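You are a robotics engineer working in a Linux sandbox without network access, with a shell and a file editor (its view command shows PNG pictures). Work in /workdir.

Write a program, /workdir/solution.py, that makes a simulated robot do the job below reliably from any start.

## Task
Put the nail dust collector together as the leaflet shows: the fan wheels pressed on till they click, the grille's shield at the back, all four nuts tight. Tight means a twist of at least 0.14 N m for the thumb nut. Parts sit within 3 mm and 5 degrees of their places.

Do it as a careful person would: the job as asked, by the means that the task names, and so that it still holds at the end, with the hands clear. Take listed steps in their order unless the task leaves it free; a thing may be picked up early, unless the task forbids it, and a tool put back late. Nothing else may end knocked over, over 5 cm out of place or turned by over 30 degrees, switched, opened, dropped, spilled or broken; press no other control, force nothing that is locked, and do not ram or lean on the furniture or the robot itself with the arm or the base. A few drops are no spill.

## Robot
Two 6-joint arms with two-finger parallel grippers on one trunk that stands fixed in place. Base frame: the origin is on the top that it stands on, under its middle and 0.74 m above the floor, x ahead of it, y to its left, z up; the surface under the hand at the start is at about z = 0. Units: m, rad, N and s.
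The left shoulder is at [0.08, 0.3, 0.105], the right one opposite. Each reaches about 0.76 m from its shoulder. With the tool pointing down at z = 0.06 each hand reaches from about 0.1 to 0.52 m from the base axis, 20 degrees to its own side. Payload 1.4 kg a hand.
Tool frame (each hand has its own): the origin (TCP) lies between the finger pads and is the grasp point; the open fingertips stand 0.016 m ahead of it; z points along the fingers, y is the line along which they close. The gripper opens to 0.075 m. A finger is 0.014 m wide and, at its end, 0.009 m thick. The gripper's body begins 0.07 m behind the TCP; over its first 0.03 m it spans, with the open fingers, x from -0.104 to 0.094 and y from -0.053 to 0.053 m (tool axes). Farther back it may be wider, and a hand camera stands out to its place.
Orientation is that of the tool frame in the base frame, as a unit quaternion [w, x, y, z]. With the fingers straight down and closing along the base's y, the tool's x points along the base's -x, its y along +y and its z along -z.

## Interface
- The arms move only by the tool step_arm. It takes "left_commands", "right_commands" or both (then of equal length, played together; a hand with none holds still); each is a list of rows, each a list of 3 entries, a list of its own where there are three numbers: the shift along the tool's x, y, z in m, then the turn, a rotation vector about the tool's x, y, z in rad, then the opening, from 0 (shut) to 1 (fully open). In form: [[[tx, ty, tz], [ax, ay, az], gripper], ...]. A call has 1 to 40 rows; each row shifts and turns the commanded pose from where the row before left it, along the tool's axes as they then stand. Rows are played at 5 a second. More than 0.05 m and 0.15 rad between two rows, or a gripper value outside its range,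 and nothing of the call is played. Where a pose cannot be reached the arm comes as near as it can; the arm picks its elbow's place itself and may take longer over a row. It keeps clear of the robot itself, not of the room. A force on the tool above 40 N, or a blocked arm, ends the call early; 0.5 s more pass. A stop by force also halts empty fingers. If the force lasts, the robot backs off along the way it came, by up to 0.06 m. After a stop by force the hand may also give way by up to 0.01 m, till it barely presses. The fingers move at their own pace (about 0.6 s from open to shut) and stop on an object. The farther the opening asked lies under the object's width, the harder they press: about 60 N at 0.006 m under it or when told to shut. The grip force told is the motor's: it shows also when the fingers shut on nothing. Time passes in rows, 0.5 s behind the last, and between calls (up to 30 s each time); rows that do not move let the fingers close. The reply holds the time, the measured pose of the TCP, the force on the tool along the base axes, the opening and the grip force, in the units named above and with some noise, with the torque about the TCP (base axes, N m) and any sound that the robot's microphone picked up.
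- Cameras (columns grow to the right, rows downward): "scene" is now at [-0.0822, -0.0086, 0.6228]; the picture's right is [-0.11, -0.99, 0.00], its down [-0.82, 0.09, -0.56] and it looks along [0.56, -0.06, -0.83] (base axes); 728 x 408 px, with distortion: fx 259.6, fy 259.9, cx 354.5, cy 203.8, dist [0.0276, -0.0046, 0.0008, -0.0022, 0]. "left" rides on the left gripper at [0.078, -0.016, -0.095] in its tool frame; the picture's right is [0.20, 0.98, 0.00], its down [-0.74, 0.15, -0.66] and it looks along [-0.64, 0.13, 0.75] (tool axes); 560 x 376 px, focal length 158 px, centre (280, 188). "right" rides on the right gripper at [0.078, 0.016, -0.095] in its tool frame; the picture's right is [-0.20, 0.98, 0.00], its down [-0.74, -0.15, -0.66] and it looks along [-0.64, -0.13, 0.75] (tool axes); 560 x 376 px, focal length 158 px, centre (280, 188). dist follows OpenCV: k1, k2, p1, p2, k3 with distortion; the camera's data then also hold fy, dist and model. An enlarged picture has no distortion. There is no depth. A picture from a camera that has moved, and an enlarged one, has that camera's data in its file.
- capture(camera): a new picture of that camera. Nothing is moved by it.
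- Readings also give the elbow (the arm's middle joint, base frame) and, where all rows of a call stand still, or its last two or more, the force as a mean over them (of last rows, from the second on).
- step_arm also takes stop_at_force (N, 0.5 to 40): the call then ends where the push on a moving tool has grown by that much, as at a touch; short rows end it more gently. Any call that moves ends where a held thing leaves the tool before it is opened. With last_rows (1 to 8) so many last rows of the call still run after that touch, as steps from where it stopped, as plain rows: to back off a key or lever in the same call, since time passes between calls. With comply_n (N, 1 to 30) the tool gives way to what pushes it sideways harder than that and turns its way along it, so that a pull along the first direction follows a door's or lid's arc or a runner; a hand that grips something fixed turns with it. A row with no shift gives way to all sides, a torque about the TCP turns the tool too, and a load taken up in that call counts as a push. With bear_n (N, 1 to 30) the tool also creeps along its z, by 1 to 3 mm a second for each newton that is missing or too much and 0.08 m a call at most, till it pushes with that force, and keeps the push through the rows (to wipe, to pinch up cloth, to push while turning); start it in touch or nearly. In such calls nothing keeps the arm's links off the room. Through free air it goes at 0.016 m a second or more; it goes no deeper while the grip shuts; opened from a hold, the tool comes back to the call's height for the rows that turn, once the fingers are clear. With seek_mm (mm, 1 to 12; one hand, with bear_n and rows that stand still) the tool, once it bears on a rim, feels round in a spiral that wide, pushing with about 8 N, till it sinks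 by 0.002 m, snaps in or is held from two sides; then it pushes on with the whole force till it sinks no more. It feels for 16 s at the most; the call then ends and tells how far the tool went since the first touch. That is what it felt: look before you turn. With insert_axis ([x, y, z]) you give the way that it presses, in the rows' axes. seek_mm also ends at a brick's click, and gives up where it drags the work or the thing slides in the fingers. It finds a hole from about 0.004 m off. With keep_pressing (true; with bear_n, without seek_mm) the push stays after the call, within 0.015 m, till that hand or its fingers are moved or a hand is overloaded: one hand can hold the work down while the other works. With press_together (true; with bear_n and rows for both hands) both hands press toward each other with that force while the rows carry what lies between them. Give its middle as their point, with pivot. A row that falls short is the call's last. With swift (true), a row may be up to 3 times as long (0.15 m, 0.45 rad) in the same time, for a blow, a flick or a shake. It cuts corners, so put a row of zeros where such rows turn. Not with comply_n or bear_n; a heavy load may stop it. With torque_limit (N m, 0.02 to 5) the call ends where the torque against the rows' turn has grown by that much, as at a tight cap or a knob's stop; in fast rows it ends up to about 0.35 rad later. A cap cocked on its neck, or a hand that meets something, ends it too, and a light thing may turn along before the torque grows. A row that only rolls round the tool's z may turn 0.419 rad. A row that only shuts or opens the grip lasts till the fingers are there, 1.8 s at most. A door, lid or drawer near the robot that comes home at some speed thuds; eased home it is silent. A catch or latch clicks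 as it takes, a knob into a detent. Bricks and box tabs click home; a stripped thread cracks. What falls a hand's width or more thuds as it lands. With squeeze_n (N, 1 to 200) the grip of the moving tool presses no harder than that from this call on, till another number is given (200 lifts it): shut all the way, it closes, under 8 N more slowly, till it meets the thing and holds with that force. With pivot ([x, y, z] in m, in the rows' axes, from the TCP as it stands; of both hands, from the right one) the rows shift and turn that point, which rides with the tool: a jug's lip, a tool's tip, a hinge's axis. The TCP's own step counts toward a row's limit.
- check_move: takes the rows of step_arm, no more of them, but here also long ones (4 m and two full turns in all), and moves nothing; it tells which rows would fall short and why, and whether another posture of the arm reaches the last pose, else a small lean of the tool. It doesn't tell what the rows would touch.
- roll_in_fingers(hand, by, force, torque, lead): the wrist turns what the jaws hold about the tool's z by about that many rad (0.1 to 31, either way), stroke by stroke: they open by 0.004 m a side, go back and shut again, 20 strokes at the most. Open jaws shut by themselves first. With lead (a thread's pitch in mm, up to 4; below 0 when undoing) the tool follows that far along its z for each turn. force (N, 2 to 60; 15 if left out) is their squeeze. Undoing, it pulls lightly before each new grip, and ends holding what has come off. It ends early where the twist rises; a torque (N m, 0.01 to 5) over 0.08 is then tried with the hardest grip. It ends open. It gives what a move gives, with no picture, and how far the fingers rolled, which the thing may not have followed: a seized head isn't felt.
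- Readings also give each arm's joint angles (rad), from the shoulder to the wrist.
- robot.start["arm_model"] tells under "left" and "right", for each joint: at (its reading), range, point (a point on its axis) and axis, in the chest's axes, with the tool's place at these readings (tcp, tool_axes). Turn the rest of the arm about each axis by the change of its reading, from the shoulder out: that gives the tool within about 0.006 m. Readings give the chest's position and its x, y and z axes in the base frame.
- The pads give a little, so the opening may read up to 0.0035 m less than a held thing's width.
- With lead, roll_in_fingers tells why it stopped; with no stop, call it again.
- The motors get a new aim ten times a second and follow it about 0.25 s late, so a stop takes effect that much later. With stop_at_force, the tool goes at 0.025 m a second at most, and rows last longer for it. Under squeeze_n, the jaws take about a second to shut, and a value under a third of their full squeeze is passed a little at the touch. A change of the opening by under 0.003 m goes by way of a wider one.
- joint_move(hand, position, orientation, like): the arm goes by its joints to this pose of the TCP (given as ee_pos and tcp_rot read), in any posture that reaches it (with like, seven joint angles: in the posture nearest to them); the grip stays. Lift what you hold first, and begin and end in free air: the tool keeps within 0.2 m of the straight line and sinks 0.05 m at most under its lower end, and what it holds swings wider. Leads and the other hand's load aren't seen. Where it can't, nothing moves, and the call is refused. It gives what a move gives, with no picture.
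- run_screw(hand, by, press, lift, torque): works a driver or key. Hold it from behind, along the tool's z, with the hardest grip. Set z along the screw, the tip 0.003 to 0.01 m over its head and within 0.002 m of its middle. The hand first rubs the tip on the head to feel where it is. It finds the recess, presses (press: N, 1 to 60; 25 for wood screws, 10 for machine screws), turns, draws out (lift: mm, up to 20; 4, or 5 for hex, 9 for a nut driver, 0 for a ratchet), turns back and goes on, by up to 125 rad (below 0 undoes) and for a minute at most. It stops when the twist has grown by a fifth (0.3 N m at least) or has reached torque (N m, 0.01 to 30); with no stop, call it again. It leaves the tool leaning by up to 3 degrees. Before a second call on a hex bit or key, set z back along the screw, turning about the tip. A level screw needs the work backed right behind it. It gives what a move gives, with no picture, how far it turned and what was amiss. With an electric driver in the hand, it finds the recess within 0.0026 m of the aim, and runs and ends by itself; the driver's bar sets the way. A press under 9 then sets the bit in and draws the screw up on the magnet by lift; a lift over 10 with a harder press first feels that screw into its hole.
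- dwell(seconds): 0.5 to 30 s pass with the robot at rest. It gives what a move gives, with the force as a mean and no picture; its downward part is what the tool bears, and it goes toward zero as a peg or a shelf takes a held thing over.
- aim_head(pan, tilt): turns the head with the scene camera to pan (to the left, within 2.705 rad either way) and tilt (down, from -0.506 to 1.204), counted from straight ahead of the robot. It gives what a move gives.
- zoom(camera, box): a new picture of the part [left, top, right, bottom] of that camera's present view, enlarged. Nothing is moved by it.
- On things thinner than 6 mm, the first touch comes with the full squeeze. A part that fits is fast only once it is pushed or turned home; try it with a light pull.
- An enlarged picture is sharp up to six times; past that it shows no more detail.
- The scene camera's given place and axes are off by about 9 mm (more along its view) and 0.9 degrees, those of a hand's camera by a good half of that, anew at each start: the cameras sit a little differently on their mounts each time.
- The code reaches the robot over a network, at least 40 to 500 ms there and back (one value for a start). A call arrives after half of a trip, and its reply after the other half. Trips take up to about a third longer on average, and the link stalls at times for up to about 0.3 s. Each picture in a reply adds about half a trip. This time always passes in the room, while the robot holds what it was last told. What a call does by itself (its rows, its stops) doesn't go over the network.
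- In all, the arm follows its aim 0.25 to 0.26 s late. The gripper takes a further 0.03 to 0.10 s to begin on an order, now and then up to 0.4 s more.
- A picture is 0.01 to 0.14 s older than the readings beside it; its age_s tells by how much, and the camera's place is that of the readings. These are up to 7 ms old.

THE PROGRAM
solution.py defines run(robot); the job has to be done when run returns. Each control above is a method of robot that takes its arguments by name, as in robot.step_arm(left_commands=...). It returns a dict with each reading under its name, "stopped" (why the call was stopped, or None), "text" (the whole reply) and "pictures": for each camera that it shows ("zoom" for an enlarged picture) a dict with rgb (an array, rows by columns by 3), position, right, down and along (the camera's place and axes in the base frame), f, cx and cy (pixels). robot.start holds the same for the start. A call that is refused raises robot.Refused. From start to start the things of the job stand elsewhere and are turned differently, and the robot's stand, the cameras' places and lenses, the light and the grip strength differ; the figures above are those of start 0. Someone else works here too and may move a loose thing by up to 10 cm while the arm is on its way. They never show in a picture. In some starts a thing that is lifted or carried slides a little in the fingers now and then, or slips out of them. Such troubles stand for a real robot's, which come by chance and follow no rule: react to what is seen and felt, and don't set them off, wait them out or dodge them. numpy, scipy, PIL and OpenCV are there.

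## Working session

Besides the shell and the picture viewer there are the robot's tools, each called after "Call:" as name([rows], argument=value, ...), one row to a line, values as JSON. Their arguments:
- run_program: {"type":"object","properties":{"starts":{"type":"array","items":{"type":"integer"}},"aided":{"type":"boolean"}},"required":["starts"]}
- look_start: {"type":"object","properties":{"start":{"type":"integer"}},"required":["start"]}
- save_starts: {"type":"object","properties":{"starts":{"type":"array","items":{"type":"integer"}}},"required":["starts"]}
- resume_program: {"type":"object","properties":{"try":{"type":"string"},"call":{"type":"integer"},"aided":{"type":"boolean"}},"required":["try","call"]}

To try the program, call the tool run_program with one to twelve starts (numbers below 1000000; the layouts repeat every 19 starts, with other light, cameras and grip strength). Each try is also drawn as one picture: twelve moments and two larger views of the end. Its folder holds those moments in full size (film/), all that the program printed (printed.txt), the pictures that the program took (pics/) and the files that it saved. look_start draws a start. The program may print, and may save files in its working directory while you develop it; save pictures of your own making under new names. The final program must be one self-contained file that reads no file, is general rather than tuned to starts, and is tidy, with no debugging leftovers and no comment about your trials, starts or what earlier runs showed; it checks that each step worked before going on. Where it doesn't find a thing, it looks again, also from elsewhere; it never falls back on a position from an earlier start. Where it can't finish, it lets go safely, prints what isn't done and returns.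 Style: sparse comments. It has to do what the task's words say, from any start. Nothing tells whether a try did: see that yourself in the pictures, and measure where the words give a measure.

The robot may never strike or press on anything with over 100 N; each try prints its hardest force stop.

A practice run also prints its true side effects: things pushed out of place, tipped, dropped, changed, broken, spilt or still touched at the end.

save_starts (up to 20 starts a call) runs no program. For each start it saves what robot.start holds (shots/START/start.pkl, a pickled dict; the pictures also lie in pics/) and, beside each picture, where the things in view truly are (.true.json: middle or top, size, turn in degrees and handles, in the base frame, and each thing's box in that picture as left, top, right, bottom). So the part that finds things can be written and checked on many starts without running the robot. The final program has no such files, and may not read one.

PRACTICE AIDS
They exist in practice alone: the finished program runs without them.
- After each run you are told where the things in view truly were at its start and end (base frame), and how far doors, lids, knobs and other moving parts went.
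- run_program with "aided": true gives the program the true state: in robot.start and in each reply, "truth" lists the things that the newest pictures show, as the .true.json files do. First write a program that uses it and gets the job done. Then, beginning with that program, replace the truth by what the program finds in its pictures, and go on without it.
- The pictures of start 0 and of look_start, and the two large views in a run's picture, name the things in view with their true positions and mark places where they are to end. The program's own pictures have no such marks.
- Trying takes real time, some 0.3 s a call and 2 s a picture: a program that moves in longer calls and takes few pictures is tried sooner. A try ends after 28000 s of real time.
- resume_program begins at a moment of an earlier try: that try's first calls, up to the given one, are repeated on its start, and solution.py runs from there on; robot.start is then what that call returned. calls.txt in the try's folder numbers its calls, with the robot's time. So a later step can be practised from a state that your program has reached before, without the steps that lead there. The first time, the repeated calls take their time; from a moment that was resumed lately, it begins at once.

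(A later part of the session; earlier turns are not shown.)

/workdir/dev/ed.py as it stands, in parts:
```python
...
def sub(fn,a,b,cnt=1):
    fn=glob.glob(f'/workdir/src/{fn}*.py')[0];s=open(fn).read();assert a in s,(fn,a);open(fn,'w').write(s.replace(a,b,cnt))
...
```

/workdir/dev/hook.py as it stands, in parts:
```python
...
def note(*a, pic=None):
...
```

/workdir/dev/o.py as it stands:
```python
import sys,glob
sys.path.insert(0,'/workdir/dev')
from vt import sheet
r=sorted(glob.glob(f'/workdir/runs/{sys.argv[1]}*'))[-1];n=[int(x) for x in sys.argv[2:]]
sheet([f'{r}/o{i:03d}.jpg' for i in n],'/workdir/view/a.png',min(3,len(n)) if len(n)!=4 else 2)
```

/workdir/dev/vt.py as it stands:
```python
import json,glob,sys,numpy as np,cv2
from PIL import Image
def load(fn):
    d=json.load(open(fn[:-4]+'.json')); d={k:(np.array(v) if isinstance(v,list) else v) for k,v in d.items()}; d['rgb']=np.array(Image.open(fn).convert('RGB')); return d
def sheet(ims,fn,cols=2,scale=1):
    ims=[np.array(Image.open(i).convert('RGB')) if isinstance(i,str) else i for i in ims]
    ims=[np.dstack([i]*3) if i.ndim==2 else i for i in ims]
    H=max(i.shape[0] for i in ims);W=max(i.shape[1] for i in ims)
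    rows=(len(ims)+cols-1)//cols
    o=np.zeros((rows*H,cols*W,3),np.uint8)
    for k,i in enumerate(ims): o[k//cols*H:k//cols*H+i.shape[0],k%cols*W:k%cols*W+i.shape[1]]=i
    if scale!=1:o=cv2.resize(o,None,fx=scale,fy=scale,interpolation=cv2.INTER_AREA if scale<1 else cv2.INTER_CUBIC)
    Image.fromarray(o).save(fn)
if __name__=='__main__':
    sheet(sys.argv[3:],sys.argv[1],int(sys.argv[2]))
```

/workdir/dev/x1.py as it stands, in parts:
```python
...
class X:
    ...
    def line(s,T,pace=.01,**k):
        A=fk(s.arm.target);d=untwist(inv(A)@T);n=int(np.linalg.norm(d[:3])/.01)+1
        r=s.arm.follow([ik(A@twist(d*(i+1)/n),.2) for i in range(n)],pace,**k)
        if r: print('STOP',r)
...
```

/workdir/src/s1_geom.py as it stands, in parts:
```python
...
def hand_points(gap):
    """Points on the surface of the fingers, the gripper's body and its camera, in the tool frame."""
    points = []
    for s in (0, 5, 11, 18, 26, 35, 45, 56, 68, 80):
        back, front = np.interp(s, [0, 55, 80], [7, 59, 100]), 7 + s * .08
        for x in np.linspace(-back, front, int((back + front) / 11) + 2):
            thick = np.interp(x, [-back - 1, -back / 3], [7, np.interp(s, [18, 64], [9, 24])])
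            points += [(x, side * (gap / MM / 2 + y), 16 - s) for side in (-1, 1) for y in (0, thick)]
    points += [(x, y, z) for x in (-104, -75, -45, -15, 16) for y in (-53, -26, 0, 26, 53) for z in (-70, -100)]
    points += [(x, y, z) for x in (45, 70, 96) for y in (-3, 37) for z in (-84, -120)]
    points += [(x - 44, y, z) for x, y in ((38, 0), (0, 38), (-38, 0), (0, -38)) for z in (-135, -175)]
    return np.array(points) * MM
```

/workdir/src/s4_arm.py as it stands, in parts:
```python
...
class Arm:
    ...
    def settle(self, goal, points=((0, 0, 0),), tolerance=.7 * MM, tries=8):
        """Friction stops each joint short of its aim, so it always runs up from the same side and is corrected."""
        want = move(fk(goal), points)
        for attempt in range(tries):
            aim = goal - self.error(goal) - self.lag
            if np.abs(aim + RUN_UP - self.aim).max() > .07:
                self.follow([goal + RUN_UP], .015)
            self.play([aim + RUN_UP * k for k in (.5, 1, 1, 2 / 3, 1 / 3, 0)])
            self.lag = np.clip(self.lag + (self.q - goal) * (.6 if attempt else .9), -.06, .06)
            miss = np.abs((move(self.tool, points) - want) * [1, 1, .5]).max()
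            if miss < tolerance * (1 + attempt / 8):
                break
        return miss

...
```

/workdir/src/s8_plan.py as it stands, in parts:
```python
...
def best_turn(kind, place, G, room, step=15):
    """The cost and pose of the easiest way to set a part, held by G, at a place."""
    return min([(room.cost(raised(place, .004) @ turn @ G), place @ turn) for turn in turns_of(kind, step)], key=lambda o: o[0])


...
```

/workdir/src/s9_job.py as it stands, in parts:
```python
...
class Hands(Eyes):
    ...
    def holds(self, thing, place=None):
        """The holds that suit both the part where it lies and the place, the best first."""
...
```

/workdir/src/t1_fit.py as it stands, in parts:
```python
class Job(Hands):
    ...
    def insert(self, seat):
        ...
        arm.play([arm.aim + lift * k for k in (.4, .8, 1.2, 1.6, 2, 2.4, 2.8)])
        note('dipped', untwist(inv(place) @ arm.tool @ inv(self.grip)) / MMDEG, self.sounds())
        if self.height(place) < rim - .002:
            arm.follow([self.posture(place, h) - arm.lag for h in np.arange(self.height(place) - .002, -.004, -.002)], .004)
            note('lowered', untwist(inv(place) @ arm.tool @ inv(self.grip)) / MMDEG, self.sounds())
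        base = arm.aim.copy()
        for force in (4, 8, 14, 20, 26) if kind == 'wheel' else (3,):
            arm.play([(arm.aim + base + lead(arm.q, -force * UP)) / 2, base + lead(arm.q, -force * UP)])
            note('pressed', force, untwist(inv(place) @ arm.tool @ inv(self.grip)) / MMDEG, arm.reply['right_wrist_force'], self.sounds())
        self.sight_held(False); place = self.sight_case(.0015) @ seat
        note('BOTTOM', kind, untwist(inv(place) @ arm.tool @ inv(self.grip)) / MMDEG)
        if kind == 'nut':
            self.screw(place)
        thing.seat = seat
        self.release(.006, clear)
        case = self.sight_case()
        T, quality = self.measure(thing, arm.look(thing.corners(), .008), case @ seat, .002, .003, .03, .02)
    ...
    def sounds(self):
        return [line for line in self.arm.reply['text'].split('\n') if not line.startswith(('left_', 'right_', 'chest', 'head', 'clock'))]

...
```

```bash
cd /workdir; cat src/s9_job.py dev/hook.py dev/mk.py
```

```text
# ---------------------------------------------------------------- the job

PARK = np.array([0, -.35, .85, .3, 1.57, 0])
ORDER = [(kind, i) for kind in ('motor', 'wheel', 'guard', 'filter', 'grille', 'nut', 'rest')
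         for i in range(len(SEATS[kind][0]))]


class Eyes:
    """What the robot knows of the table, and the moves that it makes to find out."""

    def __init__(self, robot):
        self.robot, self.arm = robot, Arm(robot)
        self.calibration = Calibration(self.arm)
        self.case = Thing('case', np.eye(4))
        self.things, self.seated = [], {}
        self.fixed, self.table, self.eye = robot_relief(self.arm), None, None
        self.held, self.grip = None, None

    def others(self, *skip):
        return [t for t in self.things if t is not self.held and t not in skip]

    def loose(self, kind=None):
        return [t for t in self.others(self.case) if t.seat is None and kind in (None, t.kind)]

    def missing(self, kind):
        return len(SEATS[kind][0]) - sum(t.kind == kind for t in self.things)

    def set_case(self, T):
        self.case.T = levelled(T)
        for thing in self.seated.values():
            thing.T = self.case.T @ thing.seat

    def hand(self):
        points = hand_points(max(self.arm.gap, self.arm.opening))
        return points if self.held is None else np.vstack([points, move(inv(self.grip), self.held.shape.sole)])

    def travel(self, goal, pace=.03):
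        """Goes to a posture, or as near above it as is safe for a fast move."""
        arm = self.arm
        path = plan_travel(arm.target, goal, self.hand(), self.others(), self.fixed)
        if path is None:
            raise Trouble('no way leads there')
        if arm.adrift:
            arm.follow(path[:1])
            arm.resync()
        # The first joint has some play, so it always arrives from the same side.
        path[-2:, 0] = path[-1, 0] + RUN_UP[0]
        stopped = arm.follow(list(path), pace) or arm.play([arm.aim - [RUN_UP[0] * k, 0, 0, 0, 0, 0] for k in (.5, 1)])
        if stopped:
            raise Trouble(f'the arm was stopped: {stopped}')

    def occluders(self, view, thing, case=None):
        camera, case = inv(view.T), self.case.T if case is None else case
        near = [(t.shape, case if t is self.case else t.T if t.seat is None else case @ t.seat)
                for t in self.others(thing) if apart(t.T, view.T) < .35 or apart(t.T, thing.T) < .2]
        if self.held is not None and thing is not self.held:
            near.append((self.held.shape, self.arm.tool @ inv(self.grip)))
        return [(shape, camera @ T) for shape, T in near]

    def measure(self, thing, view, T=None, across=.008, depth=.0035, lean=.009, turn=.04):
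        """A thing's pose in a hand camera picture, and how well it matches."""
        T = thing.T if T is None else T
        seen = inv(view.T) @ T
        spread = [across, across, depth, lean, lean, .001 if thing.shape.round else turn]
        span = np.clip(2 * across * view.f / max(seen[2, 3], .05), 5, 70)
        seen, quality, _ = locate(view, thing.shape, seen, spread, span, self.occluders(view, thing))
        note('measure', thing.kind, round(quality, 2), untwist(inv(T) @ view.T @ seen) / MMDEG, pic=(view, thing.shape, seen))
        return view.T @ seen, quality

    def hide(self, view, things):
        for thing in things:
            for points in hulls(thing.shape, thing.T):
                X = move(inv(view.T), points)
                if X[:, 2].min() > .01:
                    view.cover(X)

    def survey(self, anchored=False):
        """Finds all loose parts with the scene camera; anchored, it trusts the case to be where it is known."""
        robot = self.robot
        if self.eye is None:
            self.arm.follow([PARK])
            robot.aim_head(pan=-.45, tilt=.95)
        else:
            self.travel(PARK)
        whole = robot.capture(camera='scene')['pictures']['scene']
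        size = np.tile(whole['rgb'].shape[1::-1], 2)
        boxes = [np.array([x - .34, y - .19, x + .34, y + .19]) * whole['f'] + [whole['cx'], whole['cy']] * 2
                 for y in (-.36, 0, .36) for x in (-.32, .32)]
        view = mosaic([robot.zoom(camera='scene', box=np.clip(b, 0, size).tolist())['pictures']['zoom'] for b in boxes])
        first = self.eye is None
        view.T = view.T if first else self.eye
        cover_robot(view, self.arm.q)
        self.things = [self.case, *self.seated.values()]
        T, quality = (None, 0) if first else self.measure(self.case, view, depth=.005, lean=.01)
        if quality < GOOD:
            anchored = False
            found = find(view, 'case', TABLE_MIDDLE, .5, slack=6 if first else 1)
            if not found:
                raise Trouble('the case is not in sight')
            T = found[0][1]
        if first or anchored:
            view.T = self.eye = (self.case.T if anchored else levelled(T)) @ inv(T) @ view.T
        if not anchored:
            self.set_case(T)
        if first:
            board = View(whole)
            board.T = view.T
            self.leaflet_seen = inv(view.T) @ find_leaflet(board, self.case.T[:2, 3])
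        self.leaflet = Thing('leaflet', levelled(view.T @ self.leaflet_seen))
        self.fixed = np.maximum(Relief([self.leaflet], None, .006).map, robot_relief(self.arm))
        self.hide(view, [self.leaflet, *self.things])
        for kind in ('grille', 'rest', 'guard', 'filter', 'wheel', 'motor', 'nut'):
            if self.missing(kind) > 0:
                found = find(view, kind, TABLE_MIDDLE, .5, count=self.missing(kind))
                self.things += [Thing(kind, levelled(T)) for _, T in found]
                self.hide(view, self.loose(kind))
                note('survey', kind, [(round(m, 2), *(T[:2, 3] / MM).round().tolist()) for m, T in found])
        if first or anchored and not self.seated:
            self.table = find_table(view, self.things)

    def calibrate(self, count):
        """Looks at the case from several sides to learn the arm's errors and the case's place."""
        arm, calibration, case = self.arm, self.calibration, self.case
        calibration.new_stand(case.T)
        relief, hand, random = Relief(self.others(), self.fixed, .03), hand_points(OPEN), np.random.default_rng(0)
        target, facing, postures = move(case.T, [0, .01, .04]), rot([0, 0, bearing_of(case.T)]), []
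        for side, lean, roll, u, v, far in random.uniform([-.7, -1.1, -1.7, -.35, -.55, .18], [.7, 0, 1.7, .35, -.35, .27], (4000, 6)):
            R = facing @ rot([side, lean, 0]) @ DOWN @ rot([0, 0, roll])
            ray = CAMERA[:3, :3] @ unit([u, v, 1])
            q = ik(pose(target - R @ (ray * far + CAMERA[:3, 3]), R), -.06) if R[2] @ ray < -.65 else None
            if q is not None and len(postures) < 60 and relief.clearance(arm_points(q, hand)[0]) > .04:
                postures.append(q)
        failures = 0
        while count:
            q = postures.pop(int(np.argmax([calibration.gain(q) - .15 * np.abs(q - arm.q).sum() for q in postures])))
            self.travel(q + RUN_UP)
            arm.follow([q], .01)
            view = arm.look()
            found = calibration.add(view, self.occluders(view, case))
            note('calibrate', calibration.x[:6] / DEG, calibration.x[6:9] / MM, STAND / MM)
            count, failures = count - found, failures + (not found)
            if failures > 3 or not postures:
                raise Trouble('the case is not where it was')
        self.set_case(calibration.stands[-1])

    def look_at(self, target, distance, attempt=0):
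        found = lookouts(target, Relief(self.others(), self.fixed, .015), distance, attempt)
        if not found:
            raise Trouble('no posture gives a view')
        self.travel(min(found, key=lambda o: o[0] + .1 * np.abs(o[1] - self.arm.q).sum())[1])

    def confirm(self, thing):
        """Measures a loose part from here; where someone has moved it, it is looked for round about."""
        T, quality = self.measure(thing, self.arm.look(thing.corners(), .02))
        if quality < GOOD:
            view = self.arm.look()
            self.hide(view, self.others(thing))
            found = find(view, thing.kind, thing.T[:2, 3], .13)
            note('refind', thing.kind, [(round(m, 2), *(T[:2, 3] / MM).round().tolist()) for m, T in found], pic=(view, thing.shape, inv(view.T) @ (found[0][1] if found else thing.T)))
            if not found:
                if thing is not self.case:
                    self.things.remove(thing)
                raise Trouble(f'the {thing.kind} is not where it was')
            T = found[0][1]
        if thing is self.case:
            self.set_case(T)
        thing.T = levelled(T)
        return T

    def search(self, kind):
        """Looks with the hand camera where the scene camera cannot, and then everywhere else."""
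        behind = self.case.T[:2, 3] + unit(self.case.T[:2, 3] - self.eye[:2, 3]) * .15
        places = [polar(.12, -.3), behind] + [polar(r, b) for r, b in ((.2, 1.6), (.36, 1.2), (.3, .5), (.3, -.4), (.5, 0), (.6, -.35))]
        for place in places:
            try:
                self.look_at(np.r_[place, .01], .26)
            except Trouble:
                continue
            view = self.arm.look()
            self.hide(view, [self.leaflet, *self.others()])
            cover_robot(view, self.arm.q)
            found = find(view, kind, place, .17, count=self.missing(kind))
            note('search', kind, place, [(round(m, 2), *(T[:2, 3] / MM).round().tolist()) for m, T in found], pic=(view, SHAPES[kind], inv(view.T) @ (found[0][1] if found else flat(*place))))
            self.things += [Thing(kind, levelled(T)) for _, T in found]
            if found:
                return
        raise Trouble(f'no {kind} is in sight')


class Hands(Eyes):
    """Picking up, putting down and dragging."""

    def room(self, thing, gap, margins=(.004, .008, .012)):
        return Room(self.others(thing), self.fixed, min(width_of(thing.kind) + gap, OPEN), margins)

    def holds(self, thing, place=None):
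        """The holds that suit both the part where it lies and the place, the best first."""
        holds = ranked_holds(thing.kind, thing.T, self.room(thing, .022))
        if near_robot(thing.T):
            allowed = (o for o in holds if self.arm.allows(ik(thing.T @ o[1]), width_of(thing.kind) + .022))
            holds = list(islice(allowed, 4))
        if place is None:
            return holds
        room = self.seat_room(thing)
        costs = [(cost + best_turn(thing.kind, place, G, room)[0], G) for cost, G in holds[:24]]
        return sorted([o for o in costs if o[0] < np.inf], key=lambda o: o[0])

    def pick(self, thing, G):
        """Returns False if the part was not where the hold was planned for."""
        arm, kind = self.arm, thing.kind
        planned = thing.T
        q = ik(planned @ G)
        arm.opening = min(width_of(kind) + .022, OPEN)
        self.travel(above(q, .04))
        T = self.confirm(thing)
        if thing.shape.round:
            T = flat(*T[:2, 3], yaw_of(planned), T[2, 3])
        T = levelled(T, np.clip(T[2, 3], -.007, .007))
        q = ik(T @ G, .02)
        if q is None or apart(T, planned) > .008 or abs(wrap(yaw_of(T) - yaw_of(planned))) > .12:
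            return False
        lift = dip(q, .005)
        arm.follow([above(q, h) + RUN_UP for h in (.025, .015)], .015)
        miss = arm.settle(q - lift, tolerance=1.2 * MM)
        arm.play([arm.aim + lift * k for k in (.5, 1)])
        note('at grasp', kind, round(miss / MM, 1), untwist(inv(fk(q)) @ arm.tool) / MMDEG, arm.lag / DEG)
        arm.grip(0)
        offset = untwist(inv(T @ G) @ arm.tool) * [1, 0, 1, 0, 1, 0]
        note('grip', round(arm.gap / MM, 1), arm.reply['right_grip_force'], offset / MMDEG)
        self.held, self.grip = thing, G @ twist(offset)
        if not -.005 < arm.gap - width_of(kind) < .004:
            self.release()
            raise Trouble(f'the fingers missed the {kind}')
        return True

    def check_held(self):
        if self.arm.gap < width_of(self.held.kind) - .005 or self.arm.gap < .0008:
            thing, self.held = self.held, None
            if thing is not self.case:
                self.things.remove(thing)
            raise Trouble(f'the {thing.kind} slipped out')

    def release(self, extra=.016, height=.035):
        thing, arm = self.held, self.arm
        thing.T = levelled(arm.tool @ inv(self.grip)) if thing.seat is None else self.case.T @ thing.seat
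        arm.play([(arm.aim + arm.reading) / 2, arm.reading - arm.lag])
        arm.grip(min(width_of(thing.kind) + extra, OPEN))
        self.held = None
        arm.shift(UP * height)

    def put(self, T):
        arm = self.arm
        q = ik(T @ self.grip, .03)
        arm.shift(UP * .03)
        self.check_held()
        self.travel(above(q, .025))
        self.check_held()
        arm.follow([above(q, .012), q, above(q, -.006)], .008)
        note('put', untwist(inv(T) @ arm.tool @ inv(self.grip)) / MMDEG)
        self.release()

    def stow(self, thing, keep_off=()):
        """Takes a part to a clear place within easy reach."""
        for _ in range(4):
            self.bring_near(thing)
            places = free_places(thing, self.others(thing), self.fixed, self.table, keep_off)
            room = self.room(thing, .018)
            options = []
            for cost, G in self.holds(thing)[:6]:
                for extra, place in places[:150:3]:
                    turns = turns_of(thing.kind, 45) if thing.shape.round else [np.eye(4)]
                    options += [(cost + extra + room.cost(place @ turn @ G), G, place @ turn) for turn in turns]
                    if min(o[0] for o in options) < cost + extra + .5:
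                        break
            cost, G, place = min(options, key=lambda o: o[0], default=(np.inf, None, None))
            if cost == np.inf:
                raise Trouble(f'there is no room for the {thing.kind}')
            note('stow', thing.kind, round(cost, 1), thing.T[:2, 3] / MM, place[:2, 3] / MM)
            if self.pick(thing, G):
                return self.put(place)
        raise Trouble(f'the {thing.kind} does not stay in place')

    def bring_near(self, thing):
        """Drags a part that cannot be gripped well where it lies, after clearing its way if need be."""
        for _ in range(7):
            holds = self.holds(thing)
            now = holds[0][0] if holds else np.inf
            if now < 4.5 or holds and thing.shape.round:
                return
            cost, step = plan_drag(thing, self.others(thing), self.fixed, self.table)
            options = [(cost, None, step)]
            if cost > 5:
                for other in self.loose():
                    if other is not thing and reach_of(other.T) < reach_of(thing.T) and apart(other.T, thing.T) < .4:
                        cost, step = plan_drag(thing, self.others(thing, other), self.fixed, self.table)
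                        holds = self.holds(other)
                        options.append((cost + 2 + (min(holds[0][0], 4) if holds else 4) / 2, other, step))
            cost, other, step = min(options, key=lambda o: o[0])
            note('bring', thing.kind, round(now, 1), [(round(c, 1), o and o.kind) for c, o, _ in options], step)
            if now < cost + 1:
                return
            if step is None:
                break
            if other is None:
                self.drag(thing, step)
            else:
                lane = np.vstack([footprint(thing.shape, T, .02) for T in (thing.T, pose(step) @ thing.T)])
                self.stow(other, [cv2.convexHull(lane)[:, 0]])
        raise Trouble(f'the {thing.kind} is out of reach')

    def drag(self, thing, step):
        arm, planned = self.arm, thing.T
        room = Room(self.others(thing), self.fixed, 0)
        T = plan_press(thing, step, room)
        if T is None:
            raise Trouble(f'the {thing.kind} is out of reach')
        arm.opening = 0
        self.travel(above(ik(T), .035))
        seen = self.confirm(thing)
        q = ik(levelled(seen, seen[2, 3]) @ inv(planned) @ T, .03)
        if q is None or apart(seen, planned) > .012:
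            return
        arm.follow([above(q, .012), q], .008)
        arm.play([arm.aim + lead(q, -7 * UP) * k for k in (.3, .6, 1, 1)])
        start = arm.tool[:3, 3]
        note('pressed', (start - fk(q)[:3, 3]) / MM)
        path, count = [], int(np.linalg.norm(step) / .01) + 1
        for _ in range(count):
            q = shifted(q, step / count)
            path.append(q + lead(q, 3 * unit(step) - 7 * UP))
        arm.follow(path, .008)
        moved = (arm.tool[:3, 3] - start) * [1, 1, 0]
        note('dragged', step / MM, moved / MM)
        arm.play([(arm.aim + arm.reading) / 2, arm.reading])
        arm.shift(UP * .05, .015)
        thing.T = pose(moved) @ thing.T
        self.confirm(thing)

    def move_case(self):
        """Sets the case where the hand can come straight down on every stud."""
        arm, case = self.arm, self.case
        for _ in range(12):
            if max(reach_of(case.T @ pose([x * MM, y * MM, 0])) for x, y in STUDS) < .38:
                return
            holds = self.holds(case)
            for _, place, clash in case_places(case, self.loose(), self.fixed, self.table):
                room = Room(self.others(case, *clash), self.fixed, .03)
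                options = [(cost + room.cost(place @ G), G) for cost, G in holds]
                cost, G = min(options, key=lambda o: o[0], default=(np.inf, None))
                if cost < np.inf:
                    break
            else:
                raise Trouble('there is no room for the case')
            note('case place', round(reach_of(place), 2), round(bearing_of(place) / DEG), round(yaw_of(place) / DEG), [t.kind for t in clash], round(cost, 1))
            if clash:
                for thing in sorted(clash, key=lambda t: -t.shape.half[0]):
                    self.stow(thing, [footprint(case.shape, place, .035)])
                self.survey()
            elif self.pick(case, G):
                self.carry_case(place)
                self.calibrate(3)
                self.survey(anchored=True)
        raise Trouble('the case could not be brought near')

    def carry_case(self, place):
        arm, weight = self.arm, 9 * UP
        start, goal = arm.q, ik(place @ self.grip, .03)
        path = plan_travel(above(start, .02), above(goal, .02), self.hand(), self.others(), self.fixed, .022)
        if path is None:
            self.release()
            raise Trouble('no way leads there')
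        arm.play([arm.aim + lead(start, weight) * k for k in (.3, .6, 1)])
        arm.follow([q + lead(q, weight) for q in (start, *path)], .012)
        note('carried', untwist(inv(place) @ arm.tool @ inv(self.grip)) / MMDEG, arm.gap / MM)
        self.check_held()
        arm.follow([q + lead(q, weight * k) for q, k in ((above(goal, .02), 1), (above(goal, -.003), 1), (goal, 0))], .006)
        self.release()
        self.set_case(self.case.T)


import pickle as _pickle, time as _time, base64 as _b64, zlib as _zlib, traceback as _tb
np.set_printoptions(precision=1, suppress=True, linewidth=200)
MMDEG = np.repeat([MM, DEG], 3)
class Logged:
    def __init__(s, robot, n=0):
        s._r = robot; s.start = robot.start; s.Refused = robot.Refused; s.n = n; s.clock = 0; s.log = []
    def __getattr__(s, name):
        f = getattr(s._r, name)
        def g(**k):
            s.n += 1
            r = f(**k); s.clock = r.get('clock', s.clock)
            s.log.append((s.n, name, k, {a: b for a, b in r.items() if a != 'pictures'}))
            if r.get('stopped'): note('STOPPED', name, r['stopped'])
            for line in r['text'].split('\n'):
                if 'thud' in line or 'crack' in line: note('HEARD', line)
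            return r
        return g
_L = None
_file = open('log.txt', 'w')
_count = [0]
def note(*a, pic=None):
    tag = ''
    if pic:
        view, shape, T = pic; im = view.rgb.copy(); _count[0] += 1
        im[(view.mask > 0) & (cv2.erode(view.mask, np.ones((3, 3))) == 0)] = (0, 255, 255)
        try:
            for p in view.visible(shape, T, (), 5)[1]: cv2.circle(im, tuple(np.rint(p * 16).astype(int)), 9, (255, 0, 0), -1, cv2.LINE_AA, 4)
        except Exception: pass
        tag = f'#{_count[0]}'; cv2.imwrite(f'o{_count[0]:03d}.jpg', im[..., ::-1], [cv2.IMWRITE_JPEG_QUALITY, 90])
        if DEV.get('views', 1): _views.append((_count[0], _L.n, view.T, view.f, view.centre, T, _job and _job.arm.gap, _job and _job.arm.mount))
    print(f'{_L.n} {_L.clock:.0f}s', *a, tag, file=_file, flush=True)
_views = []
_job = None
def checkpoint(job):
    robot = job.robot; job.robot = job.arm.robot = None; reply = job.arm.reply; job.arm.reply = {k: v for k, v in reply.items() if k != 'pictures'}
    def plain(o, seen):
        if isinstance(o, (Eyes, Arm, Calibration, Thing)):
            if id(o) in seen: return ('@ref', seen[id(o)])
            seen[id(o)] = len(seen); k = seen[id(o)]
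            return ('@obj', type(o).__name__, k, {a: plain(b, seen) for a, b in o.__dict__.items() if a != 'shape'})
        if isinstance(o, list): return [plain(x, seen) for x in o]
        if isinstance(o, dict): return {a: plain(b, seen) for a, b in o.items()}
        return o
    whole = {k: (v if k != 'rgb' else v * 0) for k, v in robot.start['pictures']['right'].items()}
    open(f'state{_L.n}.z', 'wb').write(_zlib.compress(_pickle.dumps((_L.n, plain(job, {}), whole)), 9))
    job.robot = job.arm.robot = robot
    note('CHECKPOINT', len(job.seated))
    if len(job.seated) >= DEV.get('until', 99): raise KeyboardInterrupt
def _restore(o, seen):
    if isinstance(o, tuple) and o and isinstance(o[0], str) and o[0] == '@ref': return seen[o[1]]
    if isinstance(o, tuple) and o and isinstance(o[0], str) and o[0] == '@obj':
        x = seen[o[2]] = object.__new__(globals()[o[1]])
        for a, b in o[3].items(): setattr(x, a, _restore(b, seen))
        if o[1] == 'Thing': x.shape = SHAPES[x.kind]
        return x
    if isinstance(o, list): return [_restore(x, seen) for x in o]
    if isinstance(o, dict): return {a: _restore(b, seen) for a, b in o.items()}
    return o
def run(robot):
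    global _L, _job
    t = _time.time(); _L = Logged(robot)
    if DEV.get('state'):
        _L.n, state, whole = _pickle.loads(_zlib.decompress(_b64.b64decode(DEV['state'])))
        _L.start = dict(robot.start, pictures={'right': whole})
        _job = _restore(state, {}); _job.robot = _job.arm.robot = _L; _job.calibration.apply()
        for a, b in DEV.get('defaults', {}).items(): _job.__dict__.setdefault(a, b)
    else:
        _job = Job(_L)
    try: (experiment if 'experiment' in globals() else Job.work)(_job)
    except KeyboardInterrupt: pass
    except Exception:
        note(_tb.format_exc()); print(_tb.format_exc()[-300:])
    finally:
        _pickle.dump((_L.log, _views), open('log.pkl', 'wb')); note('real', round(_time.time() - t), 'cpu', round(_time.process_time()))
import sys,glob,base64
DEV={};extra=''
for a in sys.argv[1:]:
    k,v=a.split('=')
    if k=='state': DEV[k]=base64.b64encode(open(v,'rb').read()).decode()
    elif k=='exp': extra=open(v).read()
    else: DEV[k]=eval(v)
s=''.join(open(f).read() for f in sorted(glob.glob('/workdir/src/[st][1-9]*.py')))
open('/workdir/solution.py','w').write(s+f'\n\nDEV = {DEV!r}\n'+open('/workdir/dev/hook.py').read()+extra)
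```

```bash
cd /workdir; ls runs | tail -12; ls runs/020_start2 | head -30; ls dev; cat dev/l.sh; ls shots/0; cat runs/020_start2/log.txt | cut -c1-260
```

```text
015_start11
015_start14
015_start2
015_start7
015_start9
016_start2
016_start7
017_start2
018_start2
019_start2
020_start2
021_start2
calls.txt
film
film.png
log.pkl
log.txt
o001.jpg
o002.jpg
o003.jpg
o004.jpg
o005.jpg
o006.jpg
o007.jpg
o008.jpg
o009.jpg
o010.jpg
o011.jpg
o012.jpg
o013.jpg
pics
printed.txt
solution.py
D15.pkl
ba.py
ba2.py
base.py
common.py
e1.py
e10.py
e11.py
e2.py
e3.py
e4.py
e5.py
e6.py
e7.py
e8.py
e9.py
ed.py
hook.py
k0.py
kin.py
l.sh
lay.py
lib.py
log.py
mk.py
o.py
q.py
shapes.py
st.py
sv.py
t.py
t10.py
t11.py
t12.py
t13.py
t2.py
t3.py
t4.py
t5.py
t6.py
t7.py
t8.py
t9.py
vis.py
vt.py
x1.py
#!/bin/bash
# l.sh run-prefix [from-line] 
for d in /workdir/runs/$1*; do echo "== $d"; grep -v -e '^  ' -e '^ *$' -e ' survey ' -e ' calibrate ' -e ' sight ' $d/log.txt | sed 's/np.float64//g; s/"right joints allow[^"]*"//; s/  */ /g; s/\[ /[/g' | cut -c1-${3:-170} | tail -n ${2:-60}; done
pics
start.pkl
185 0s fetch wheel [  64.9 -101.1] [np.float64(3.4)] 
188 341s measure wheel 0.65 [ 3.1 -0.6 -5.3 -0.3 -1.  -0.1] #1
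192 347s at grasp wheel 0.6 [ 1.4  0.2 -2.6 -0.5  0.5 -0.3] [-0.1 -0.4 -0.2  0.6  0.5  0.3] 
193 348s grip 21.8 52.7 [ 1.7 -0.  -2.8 -0.   0.8 -0. ] 
195 349s held 1 0.74 [-3.3  0.4 -0.9 -0.9 -0.3 -0.7] #2
195 349s turn 0.2 
200 363s measure case 0.62 [-0.3  0.3 -0.7  0.2  0.2 -0.6] #3
208 377s held 0.4 0.62 [-0.  -0.   0.1 -0.1  0.1 -0. ] #4
209 377s measure case 0.64 [ 0.8 -0.9 -1.6  0.   0.1 -0. ] #5
209 377s hover 0.61 [-0.4  1.2  8.6  0.6  0.1  0.2] 
214 385s held 0.4 0.67 [-0.3 -0.6 -0.5 -1.2  1.1 -0.6] #6
215 385s measure case 0.63 [-0.  -0.8 -1.3  0.  -0.  -0. ] #7
215 385s hover 0.53 [-0.6  1.2  7.8 -1.2 -0.8 -0. ] 
224 401s held 0.4 0.61 [-1.   0.5  0.7  0.8  1.9  0.6] #8
225 401s measure case 0.63 [ 0.1 -0.4 -2.2  0.1 -0.1  0. ] #9
225 401s hover 1.25 [-1.   1.3 11.3  1.1 -1.6  0.2] 
234 418s held 0.4 0.59 [ 0.6 -0.2 -0.6 -0.4 -0.9 -0.1] #10
235 418s measure case 0.65 [ 0.4  0.6 -4.5  0.1 -0.1  0. ] #11
235 418s hover 2.02 [-1.6  0.7 13.3 -0.5  1.   0.2] 
244 435s held 0.4 0.61 [ 0.1  0.4  0.8  0.9 -1.1  0.5] #12
245 435s measure case 0.63 [ 0.9 -0.4 -3.9 -0.1 -0.6 -0.1] #13
245 435s hover 1.78 [-1.2  1.2 11.9  0.7  1.3  0.1] 
246 439s dipped [-0.6  0.5 15.5  0.5  1.1  0.1] ["right joints allow a turn about the tool's z of: [3.316, -0.873]"] 
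247 440s pressed 4 [-0.6  1.  13.   0.9  1.   0.1] [-4.6, 0.0, 25.1] ["right joints allow a turn about the tool's z of: [3.316, -0.873]"] 
248 441s pressed 8 [-0.   0.8 10.6  1.1  1.   0. ] [-6.8, -3.5, 28.3] ["right joints allow a turn about the tool's z of: [3.316, -0.873]"] 
249 442s pressed 14 [ 1.9  3.2  7.   1.9 -0.2 -0.1] [-7.1, -4.6, 31.6] ["right joints allow a turn about the tool's z of: [3.316, -0.873]"] 
250 443s STOPPED step_arm stopped in row 2 (right hand): the force on the tool passed its limit at 44 N (the readings are from after the stop); the commanded pose is now the measured one 
250 443s pressed 20 [-5.2  4.9 20.5  2.   1.  -0.4] [0.5, 0.6, 8.4] ["right joints allow a turn about the tool's z of: [3.316, -0.873]", 'stops so far: 1, the hardest at 44 N', 'stopped in row 2 (right hand): the force on the tool passed its limit at 44 N (the
251 443s Traceback (most recent call last):
  File "solution.py", line 1787, in run
    try: (experiment if 'experiment' in globals() else Job.work)(_job)
         ~~~~~~~~~~~~~~~~~~~~~~~~~~~~~~~~~~~~~~~~~~~~~~~~~~~~~~~^^^^^^
  File "solution.py", line 1708, in work
    self.step(kind, index)
    ~~~~~~~~~^^^^^^^^^^^^^
  File "solution.py", line 1692, in step
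    self.insert(seat)
    ~~~~~~~~~~~^^^^^^
  File "solution.py", line 1662, in insert
    arm.play([(arm.aim + base + lead(arm.q, -force * UP)) / 2, base + lead(arm.q, -force * UP)])
    ~~~~~~~~^^^^^^^^^^^^^^^^^^^^^^^^^^^^^^^^^^^^^^^^^^^^^^^^^^^^^^^^^^^^^^^^^^^^^^^^^^^^^^^^^^^^
  File "solution.py", line 507, in play
    self.read(self.robot.step_arm(right_commands=self.rows(batch, self.opening), **options))
              ~~~~~~~~~~~~~~~~~~~^^^^^^^^^^^^^^^^^^^^^^^^^^^^^^^^^^^^^^^^^^^^^^^^^^^^^^^^^^
  File "solution.py", line 1729, in g
    r = f(**k); s.clock = r.get('clock', s.clock)
    return self._answer()
           ~~~~~~~~~~~~^^
Refused: row 1 steps farther than a row can; nothing moved
 
251 443s real 140 cpu 13 
```

View /workdir/start0/pics/000_scene.png

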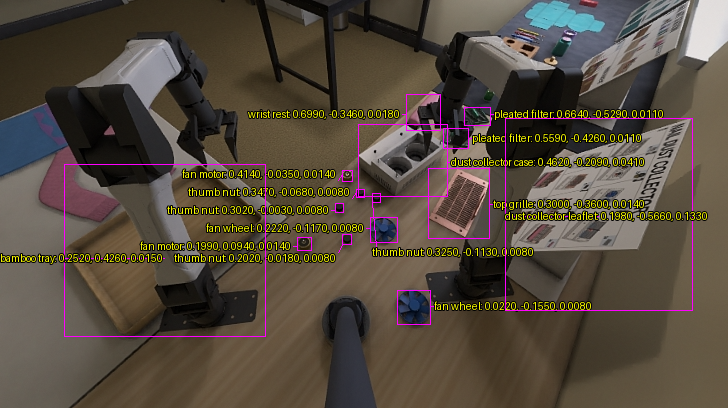

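View /workdir/runs/020_start2/film.png

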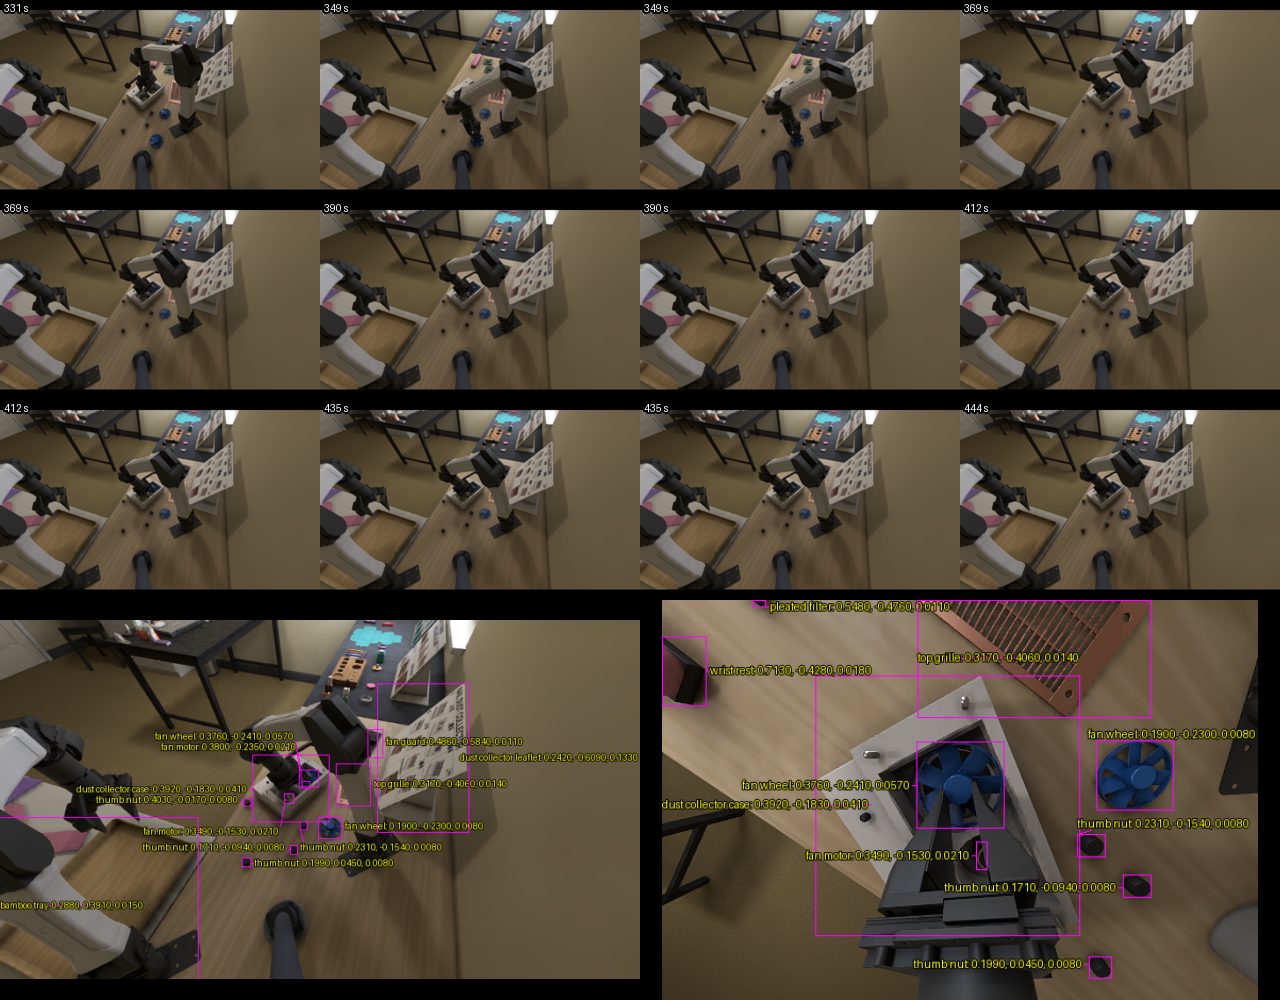

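View /workdir/runs/020_start2/o010.jpg

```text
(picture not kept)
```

```bash
cd /workdir; cat dev/ed.py; cat > /tmp/p.py <<'E'
import sys; sys.path.insert(0,'/workdir/dev')
from ed import *
sub('s1',"back, front = np.interp(s, [0, 55, 80], [7, 59, 100]), 7 + s * .08","back, front = np.interp(s, [0, 25, 49, 80], [7, 33, 80, 104]), 7 + s * .08")
sub('s4',"(.6 if attempt else .9), -.06, .06)","(.6 if attempt else .9), -.025, .025)")
sub('s9',"""        costs = [(cost + best_turn(thing.kind, place, G, room)[0], G) for cost, G in holds[:24]]""",
"""        holds = [(cost, G) for cost, G in holds if -.3 < G[2, 0] < .15]
        costs = [(cost + best_turn(thing.kind, place, G, room)[0], G) for cost, G in holds[:24]]""")
sub('t1',"""            note('pressed', force,""","""            if arm.adrift:
                break
            note('pressed', force,""")
sub('t1',"""if not line.startswith(('left_', 'right_', 'chest', 'head', 'clock'))]""","""if not line.startswith(('left', 'right', 'chest', 'head', 'clock'))]""")
E
python3 /tmp/p.py; python3 dev/mk.py until=4 state=runs/017_start2/state177.z
```

```text
import glob
def sub(fn,a,b,cnt=1):
    fn=glob.glob(f'/workdir/src/{fn}*.py')[0];s=open(fn).read();assert a in s,(fn,a);open(fn,'w').write(s.replace(a,b,cnt))
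def between(fn,a,b,new):
    fn=glob.glob(f'/workdir/src/{fn}*.py')[0];s=open(fn).read();i=s.index(a);j=s.index(b,i+1) if b else len(s);open(fn,'w').write(s[:i]+new+s[j:])
```

Call:
resume_program(try="017_start2", call=177, aided=true)

```text
start 2: the program ran to its end; ended at 446 s after 76 calls; force stops 0; side effects: none; picture: runs/022_start2/film.png
truly, at the start (base frame, m): dust collector case middle [0.486, -0.269, 0.041], turned 143.0 degrees; fan motor middle [0.291, 0.009, 0.014], turned -33.0 degrees; pleated filter middle [0.548, -0.476, 0.011], turned 134.0 degrees; fan motor middle [0.264, -0.107, 0.014], turned -133.0 degrees; pleated filter middle [0.657, -0.524, 0.011], turned 145.0 degrees; fan guard middle [0.486, -0.584, 0.011], turned -54.0 degrees; top grille middle [0.317, -0.406, 0.014], turned 141.0 degrees; wrist rest middle [0.713, -0.428, 0.018], turned 135.0 degrees; fan wheel middle [0.19, -0.23, 0.008], turned -34.0 degrees; fan wheel middle [0.063, -0.103, 0.008], turned -21.0 degrees; thumb nut middle [0.348, -0.121, 0.008], turned -135.0 degrees; thumb nut middle [0.403, -0.017, 0.008], turned 113.0 degrees; thumb nut middle [0.231, -0.154, 0.008], turned -58.0 degrees; thumb nut middle [0.171, -0.094, 0.008], turned 83.0 degrees; bamboo tray middle [0.288, 0.391, 0.015], turned 45.0 degrees; dust collector leaflet middle [0.242, -0.609, 0.133], turned 132.0 degrees
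truly, at the end (base frame, m): dust collector case middle [0.392, -0.183, 0.041], turned 111.0 degrees; fan motor middle [0.349, -0.153, 0.021], turned -154.0 degrees; fan motor middle [0.38, -0.235, 0.021], turned -86.0 degrees; pleated filter middle [0.657, -0.524, 0.011], turned 145.0 degrees; fan guard middle [0.486, -0.584, 0.011], turned -54.0 degrees; top grille middle [0.317, -0.406, 0.014], turned 141.0 degrees; wrist rest middle [0.713, -0.428, 0.018], turned 135.0 degrees; fan wheel middle [0.19, -0.23, 0.008], turned -34.0 degrees; fan wheel middle [0.25, -0.033, 0.008], turned 120.0 degrees; thumb nut middle [0.199, 0.045, 0.008], turned -89.0 degrees; thumb nut middle [0.403, -0.017, 0.008], turned 113.0 degrees; thumb nut middle [0.231, -0.154, 0.008], turned -58.0 degrees; thumb nut middle [0.171, -0.094, 0.008], turned 83.0 degrees; bamboo tray middle [0.288, 0.391, 0.015], turned 45.0 degrees
.sight_case(.0015) @ seat
    ~~~~~~~~~~~~~~~^^^^^^^
  File "solution.py", line 1600, in sight_held
    self.put_back()
    ~~~~~~~~~~~~~^^
  File "solution.py", line 1605, in put_back
    raise Trouble(f'the {kind} sits badly in the fingers')
<run_path>.Trouble: the wheel sits badly in the fingers
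```

```bash
cd /workdir; dev/l.sh 022 60 220
```

```text
== /workdir/runs/022_start2
185 0s fetch wheel [64.9 -101.1] [] 
193 0s stow wheel 5.4 [64.9 -101.1] [249.3 -29.7] 
196 343s measure wheel 0.67 [3.1 -0.3 -5.1 -1. 1.3 -0.1] #1
200 350s at grasp wheel 1.0 [0.7 1. -3. -0.8 0.3 -0.3] [-0.3 -0.4 -0.2 0.5 0.4 0. ] 
201 351s grip 21.7 53.3 [2.2 -0. -2.4 -0. 0.9 -0. ] 
205 364s put [1.4 -0.9 -3.9 -0.2 -0.8 -0.3] 
208 368s fetch wheel [248.9 -28.1] [(0.0), (0.0), (0.1)] 
211 373s measure wheel 0.64 [-7. -1.7 -5.2 0.3 -0.6 0.5] #2
215 381s at grasp wheel 1.0 [-0. -0.9 0.5 -0.2 0.1 -0. ] [0.1 -0.6 -0.2 0.2 0.6 0.4] 
216 382s grip 22.5 53.1 [-0.3 -0. 0.2 -0. 0. -0. ] 
218 383s held 1 0.64 [0.2 0.6 0.1 0.5 -0.3 -0.1] #3
218 383s turn 0.0 
222 390s measure case 0.68 [0.6 -0.7 -1. 0.2 -0. -0.6] #4
228 400s held 0.4 0.53 [-0.2 -0. 0.4 -0.1 -0.1 -0. ] #5
229 400s measure case 0.58 [-0.5 -0.6 0.1 0. 0.3 -0.1] #6
229 400s hover 0.6 [-0.1 1.3 6.4 0.3 -0.1 -0. ] 
237 417s held 0.4 0.66 [-0.1 0. 0.1 0.1 0.1 0.1] #7
238 417s measure case 0.61 [0.7 0.6 -1. 0.2 0.1 0.1] #8
238 417s hover 0.57 [-0.3 0. 10.1 -0.1 -0.1 -0.1] 
239 422s dipped [-0.6 0.9 1.2 1.1 -0.1 0. ] [] 
240 423s lowered [-0.6 -0.1 0.2 0.7 -0.1 0.1] [] 
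241 424s pressed 4 [0.6 -0. -1. 0.5 -0.2 0.3] [-0.7, 0.3, 8.3] [] 
242 426s pressed 8 [-0.3 -0.2 -1.7 0.5 -0.3 0.1] [-2.6, 0.1, 10.0] [] 
243 427s pressed 14 [0. -0.3 -2.7 0.2 -0.3 0.1] [0.1, -0.2, 15.9] [] 
244 428s pressed 20 [0. -0.6 -3.9 0.2 -0.4 0.1] [-3.0, -0.7, 19.9] [] 
245 429s pressed 26 [0.2 -0.6 -5.3 0.2 -0.4 0.1] [-4.7, -1.6, 24.9] [] 
246 429s held 0.4 0.37 [0.1 -0. -0.4 -0.1 0.2 0.1] #9
246 429s held 1 0.38 [0.1 -0. -0.5 -0.1 0.3 -0. ] #10
246 429s held 5 0.39 [0.1 -0. -0.4 -0.1 0.2 0. ] #11
250 442s put [1.1 0.1 -3.5 -0.2 -0.6 -0. ] 
253 446s Traceback (most recent call last):
<run_path>.Trouble: the wheel sits badly in the fingers
253 446s real 143 cpu 25 
```

```bash
cd /workdir; python3 - <<'E'
import pickle
L,V=pickle.load(open('runs/022_start2/log.pkl','rb'))
for n,name,k,r in L:
    if n==245: print(r['text']); print(r.keys())
    if 229<=n<=250 and name=='step_arm': print(n, r['right_ee_pos'], r['right_wrist_force'], r['right_moment'], r['right_finger_gap'])
E
python3 dev/o.py 022_start2 7 9
```

```text
230 [0.3848, -0.2291, 0.0664] [-5.8, -2.4, -0.4] [0.0, -0.06, -0.1] 0.0225
231 [0.385, -0.2298, 0.0707] [0.6, 1.7, 1.2] [-0.08, 0.0, -0.08] 0.0225
232 [0.3819, -0.228, 0.069] [-0.2, 0.4, 2.3] [-0.04, 0.03, -0.03] 0.0225
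233 [0.3839, -0.2288, 0.0652] [-1.5, 0.2, 0.8] [-0.12, 0.02, -0.08] 0.0225
234 [0.3838, -0.2302, 0.0667] [-0.8, 0.4, 2.2] [-0.04, 0.09, -0.05] 0.0225
235 [0.3847, -0.2302, 0.0673] [-5.0, -0.2, 0.1] [-0.04, -0.04, -0.07] 0.0225
236 [0.3838, -0.2293, 0.0687] [2.1, 1.6, 2.4] [-0.08, 0.07, -0.09] 0.0225
239 [0.3826, -0.2298, 0.0543] [1.0, 0.1, 1.7] [0.0, 0.04, -0.02] 0.0225
240 [0.3836, -0.2297, 0.0535] [3.8, 1.1, 6.0] [0.02, -0.14, 0.02] 0.0225
241 [0.3834, -0.2285, 0.0524] [-0.7, 0.3, 8.3] [0.08, -0.28, 0.13] 0.0225
242 [0.3834, -0.2296, 0.0518] [-2.6, 0.1, 10.0] [0.12, -0.44, -0.06] 0.0225
243 [0.3835, -0.2294, 0.0509] [0.1, -0.2, 15.9] [0.23, -0.46, 0.0] 0.0225
244 [0.3838, -0.2292, 0.0496] [-3.0, -0.7, 19.9] [0.27, -0.73, -0.01] 0.0225
clock: 428.8
left_ee_pos: [0.3973, 0.2951, 0.1266]
left_tcp_rot: [-0.009, 0.0, 1.0, -0.003]
left_wrist_force: [-0.3, 0.6, 0.4]
left_moment: [0.0, -0.01, 0.04]
left_finger_gap: 0.0751
left_grip_force: 0.1
left_joint angles: [0.01, 0.447, 0.0, 1.272, 1.44, 1.562, 0.01]
left_elbow: [0.1945, 0.3004, 0.3431]
right_ee_pos: [0.3838, -0.2293, 0.0483]
right_tcp_rot: [0.056, -0.134, 0.989, 0.001]
right_wrist_force: [-4.7, -1.6, 24.9]
right_moment: [0.42, -0.87, -0.02]
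right_finger_gap: 0.0225
right_grip_force: 52.6
right_joint angles: [0.227, 0.325, 0.0, 1.74, 0.965, 1.581, -0.044]
right_elbow: [0.164, -0.2772, 0.3547]
right joints allow a turn about the tool's z of: [2.094, -2.094]
chest position: [0.0, -0.0, 0.105]
chest axes: [[1.0, 0.0, 0.0004], [0.0, 1.0, -0.0002], [-0.0004, 0.0002, 1.0]]
head pan, tilt: [-0.45, 0.949]
dict_keys(['stopped', 'text', 'clock', 'left_ee_pos', 'left_tcp_rot', 'left_wrist_force', 'left_moment', 'left_finger_gap', 'left_grip_force', 'left_joint angles', 'left_elbow', 'right_ee_pos', 'right_tcp_rot', 'right_wrist_force', 'right_moment', 'right_finger_gap', 'right_grip_force', 'right_joint angles', 'right_elbow', "right joints allow a turn about the tool's z of", 'chest position', 'chest axes', 'head pan, tilt', 'truth'])
245 [0.3838, -0.2293, 0.0483] [-4.7, -1.6, 24.9] [0.42, -0.87, -0.02] 0.0225
247 [0.3834, -0.2295, 0.051] [-8.1, -2.3, 9.2] [0.12, -0.44, -0.04] 0.0225
248 [0.2421, -0.0072, 0.0518] [-1.7, -4.2, -1.4] [0.11, 0.04, 0.05] 0.0225
249 [0.2436, -0.01, 0.0505] [-5.0, -6.0, -1.3] [0.07, 0.04, 0.01] 0.0225
250 [0.2453, -0.006, 0.0234] [-0.5, -0.8, 1.3] [-0.03, 0.04, -0.01] 0.0225
```

View /workdir/view/a.png

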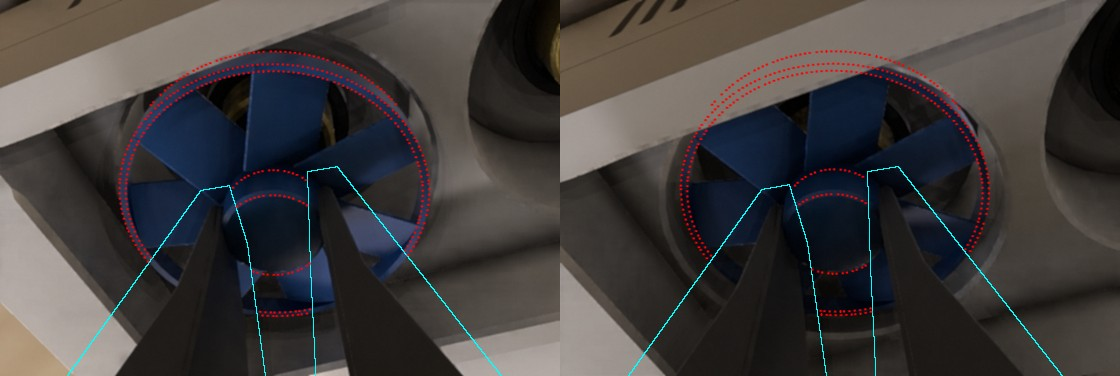

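```bash
cd /workdir; cat > dev/tr.py <<'E'
import pickle,sys,numpy as np
L,V=pickle.load(open(f'/workdir/runs/{sys.argv[1]}/log.pkl','rb'))
lo,hi=int(sys.argv[2]),int(sys.argv[3]); names=sys.argv[4:]
for n,name,k,r in L:
    if lo<=n<=hi and 'truth' in r and name in('zoom','capture') :
        print(n,name,'; '.join(f"{t['name'][-6:]} {np.round(np.array(t.get('middle'))*1000,1).tolist()} {t.get('turn',t.get('turned'))}" for t in r['truth'] if any(x in t['name'] for x in names)))
E
python3 - <<'E'
import pickle
L,V=pickle.load(open('/workdir/runs/022_start2/log.pkl','rb'))
for n,name,k,r in L:
    if n==246: print(name,r['truth'][:4])
E
```

```text
zoom [{'name': 'dust collector case', 'centre': [0.392, -0.183, 0.041], 'size': [0.22, 0.165, 0.081], 'yaw': 111.0, 'tilt': 0, 'foot_top_z': [0.0, 0.081]}, {'name': 'fan motor', 'centre': [0.349, -0.153, 0.021], 'size': [0.032, 0.032, 0.028], 'yaw': -154.0, 'tilt': 0, 'foot_top_z': [0.007, 0.035]}, {'name': 'pleated filter', 'centre': [0.548, -0.476, 0.011], 'size': [0.079, 0.084, 0.021], 'yaw': 134.0, 'tilt': 0, 'foot_top_z': [0.0, 0.021]}, {'name': 'fan motor', 'centre': [0.38, -0.235, 0.021], 'size': [0.032, 0.032, 0.028], 'yaw': -86.0, 'tilt': 0, 'foot_top_z': [0.007, 0.035]}]
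```

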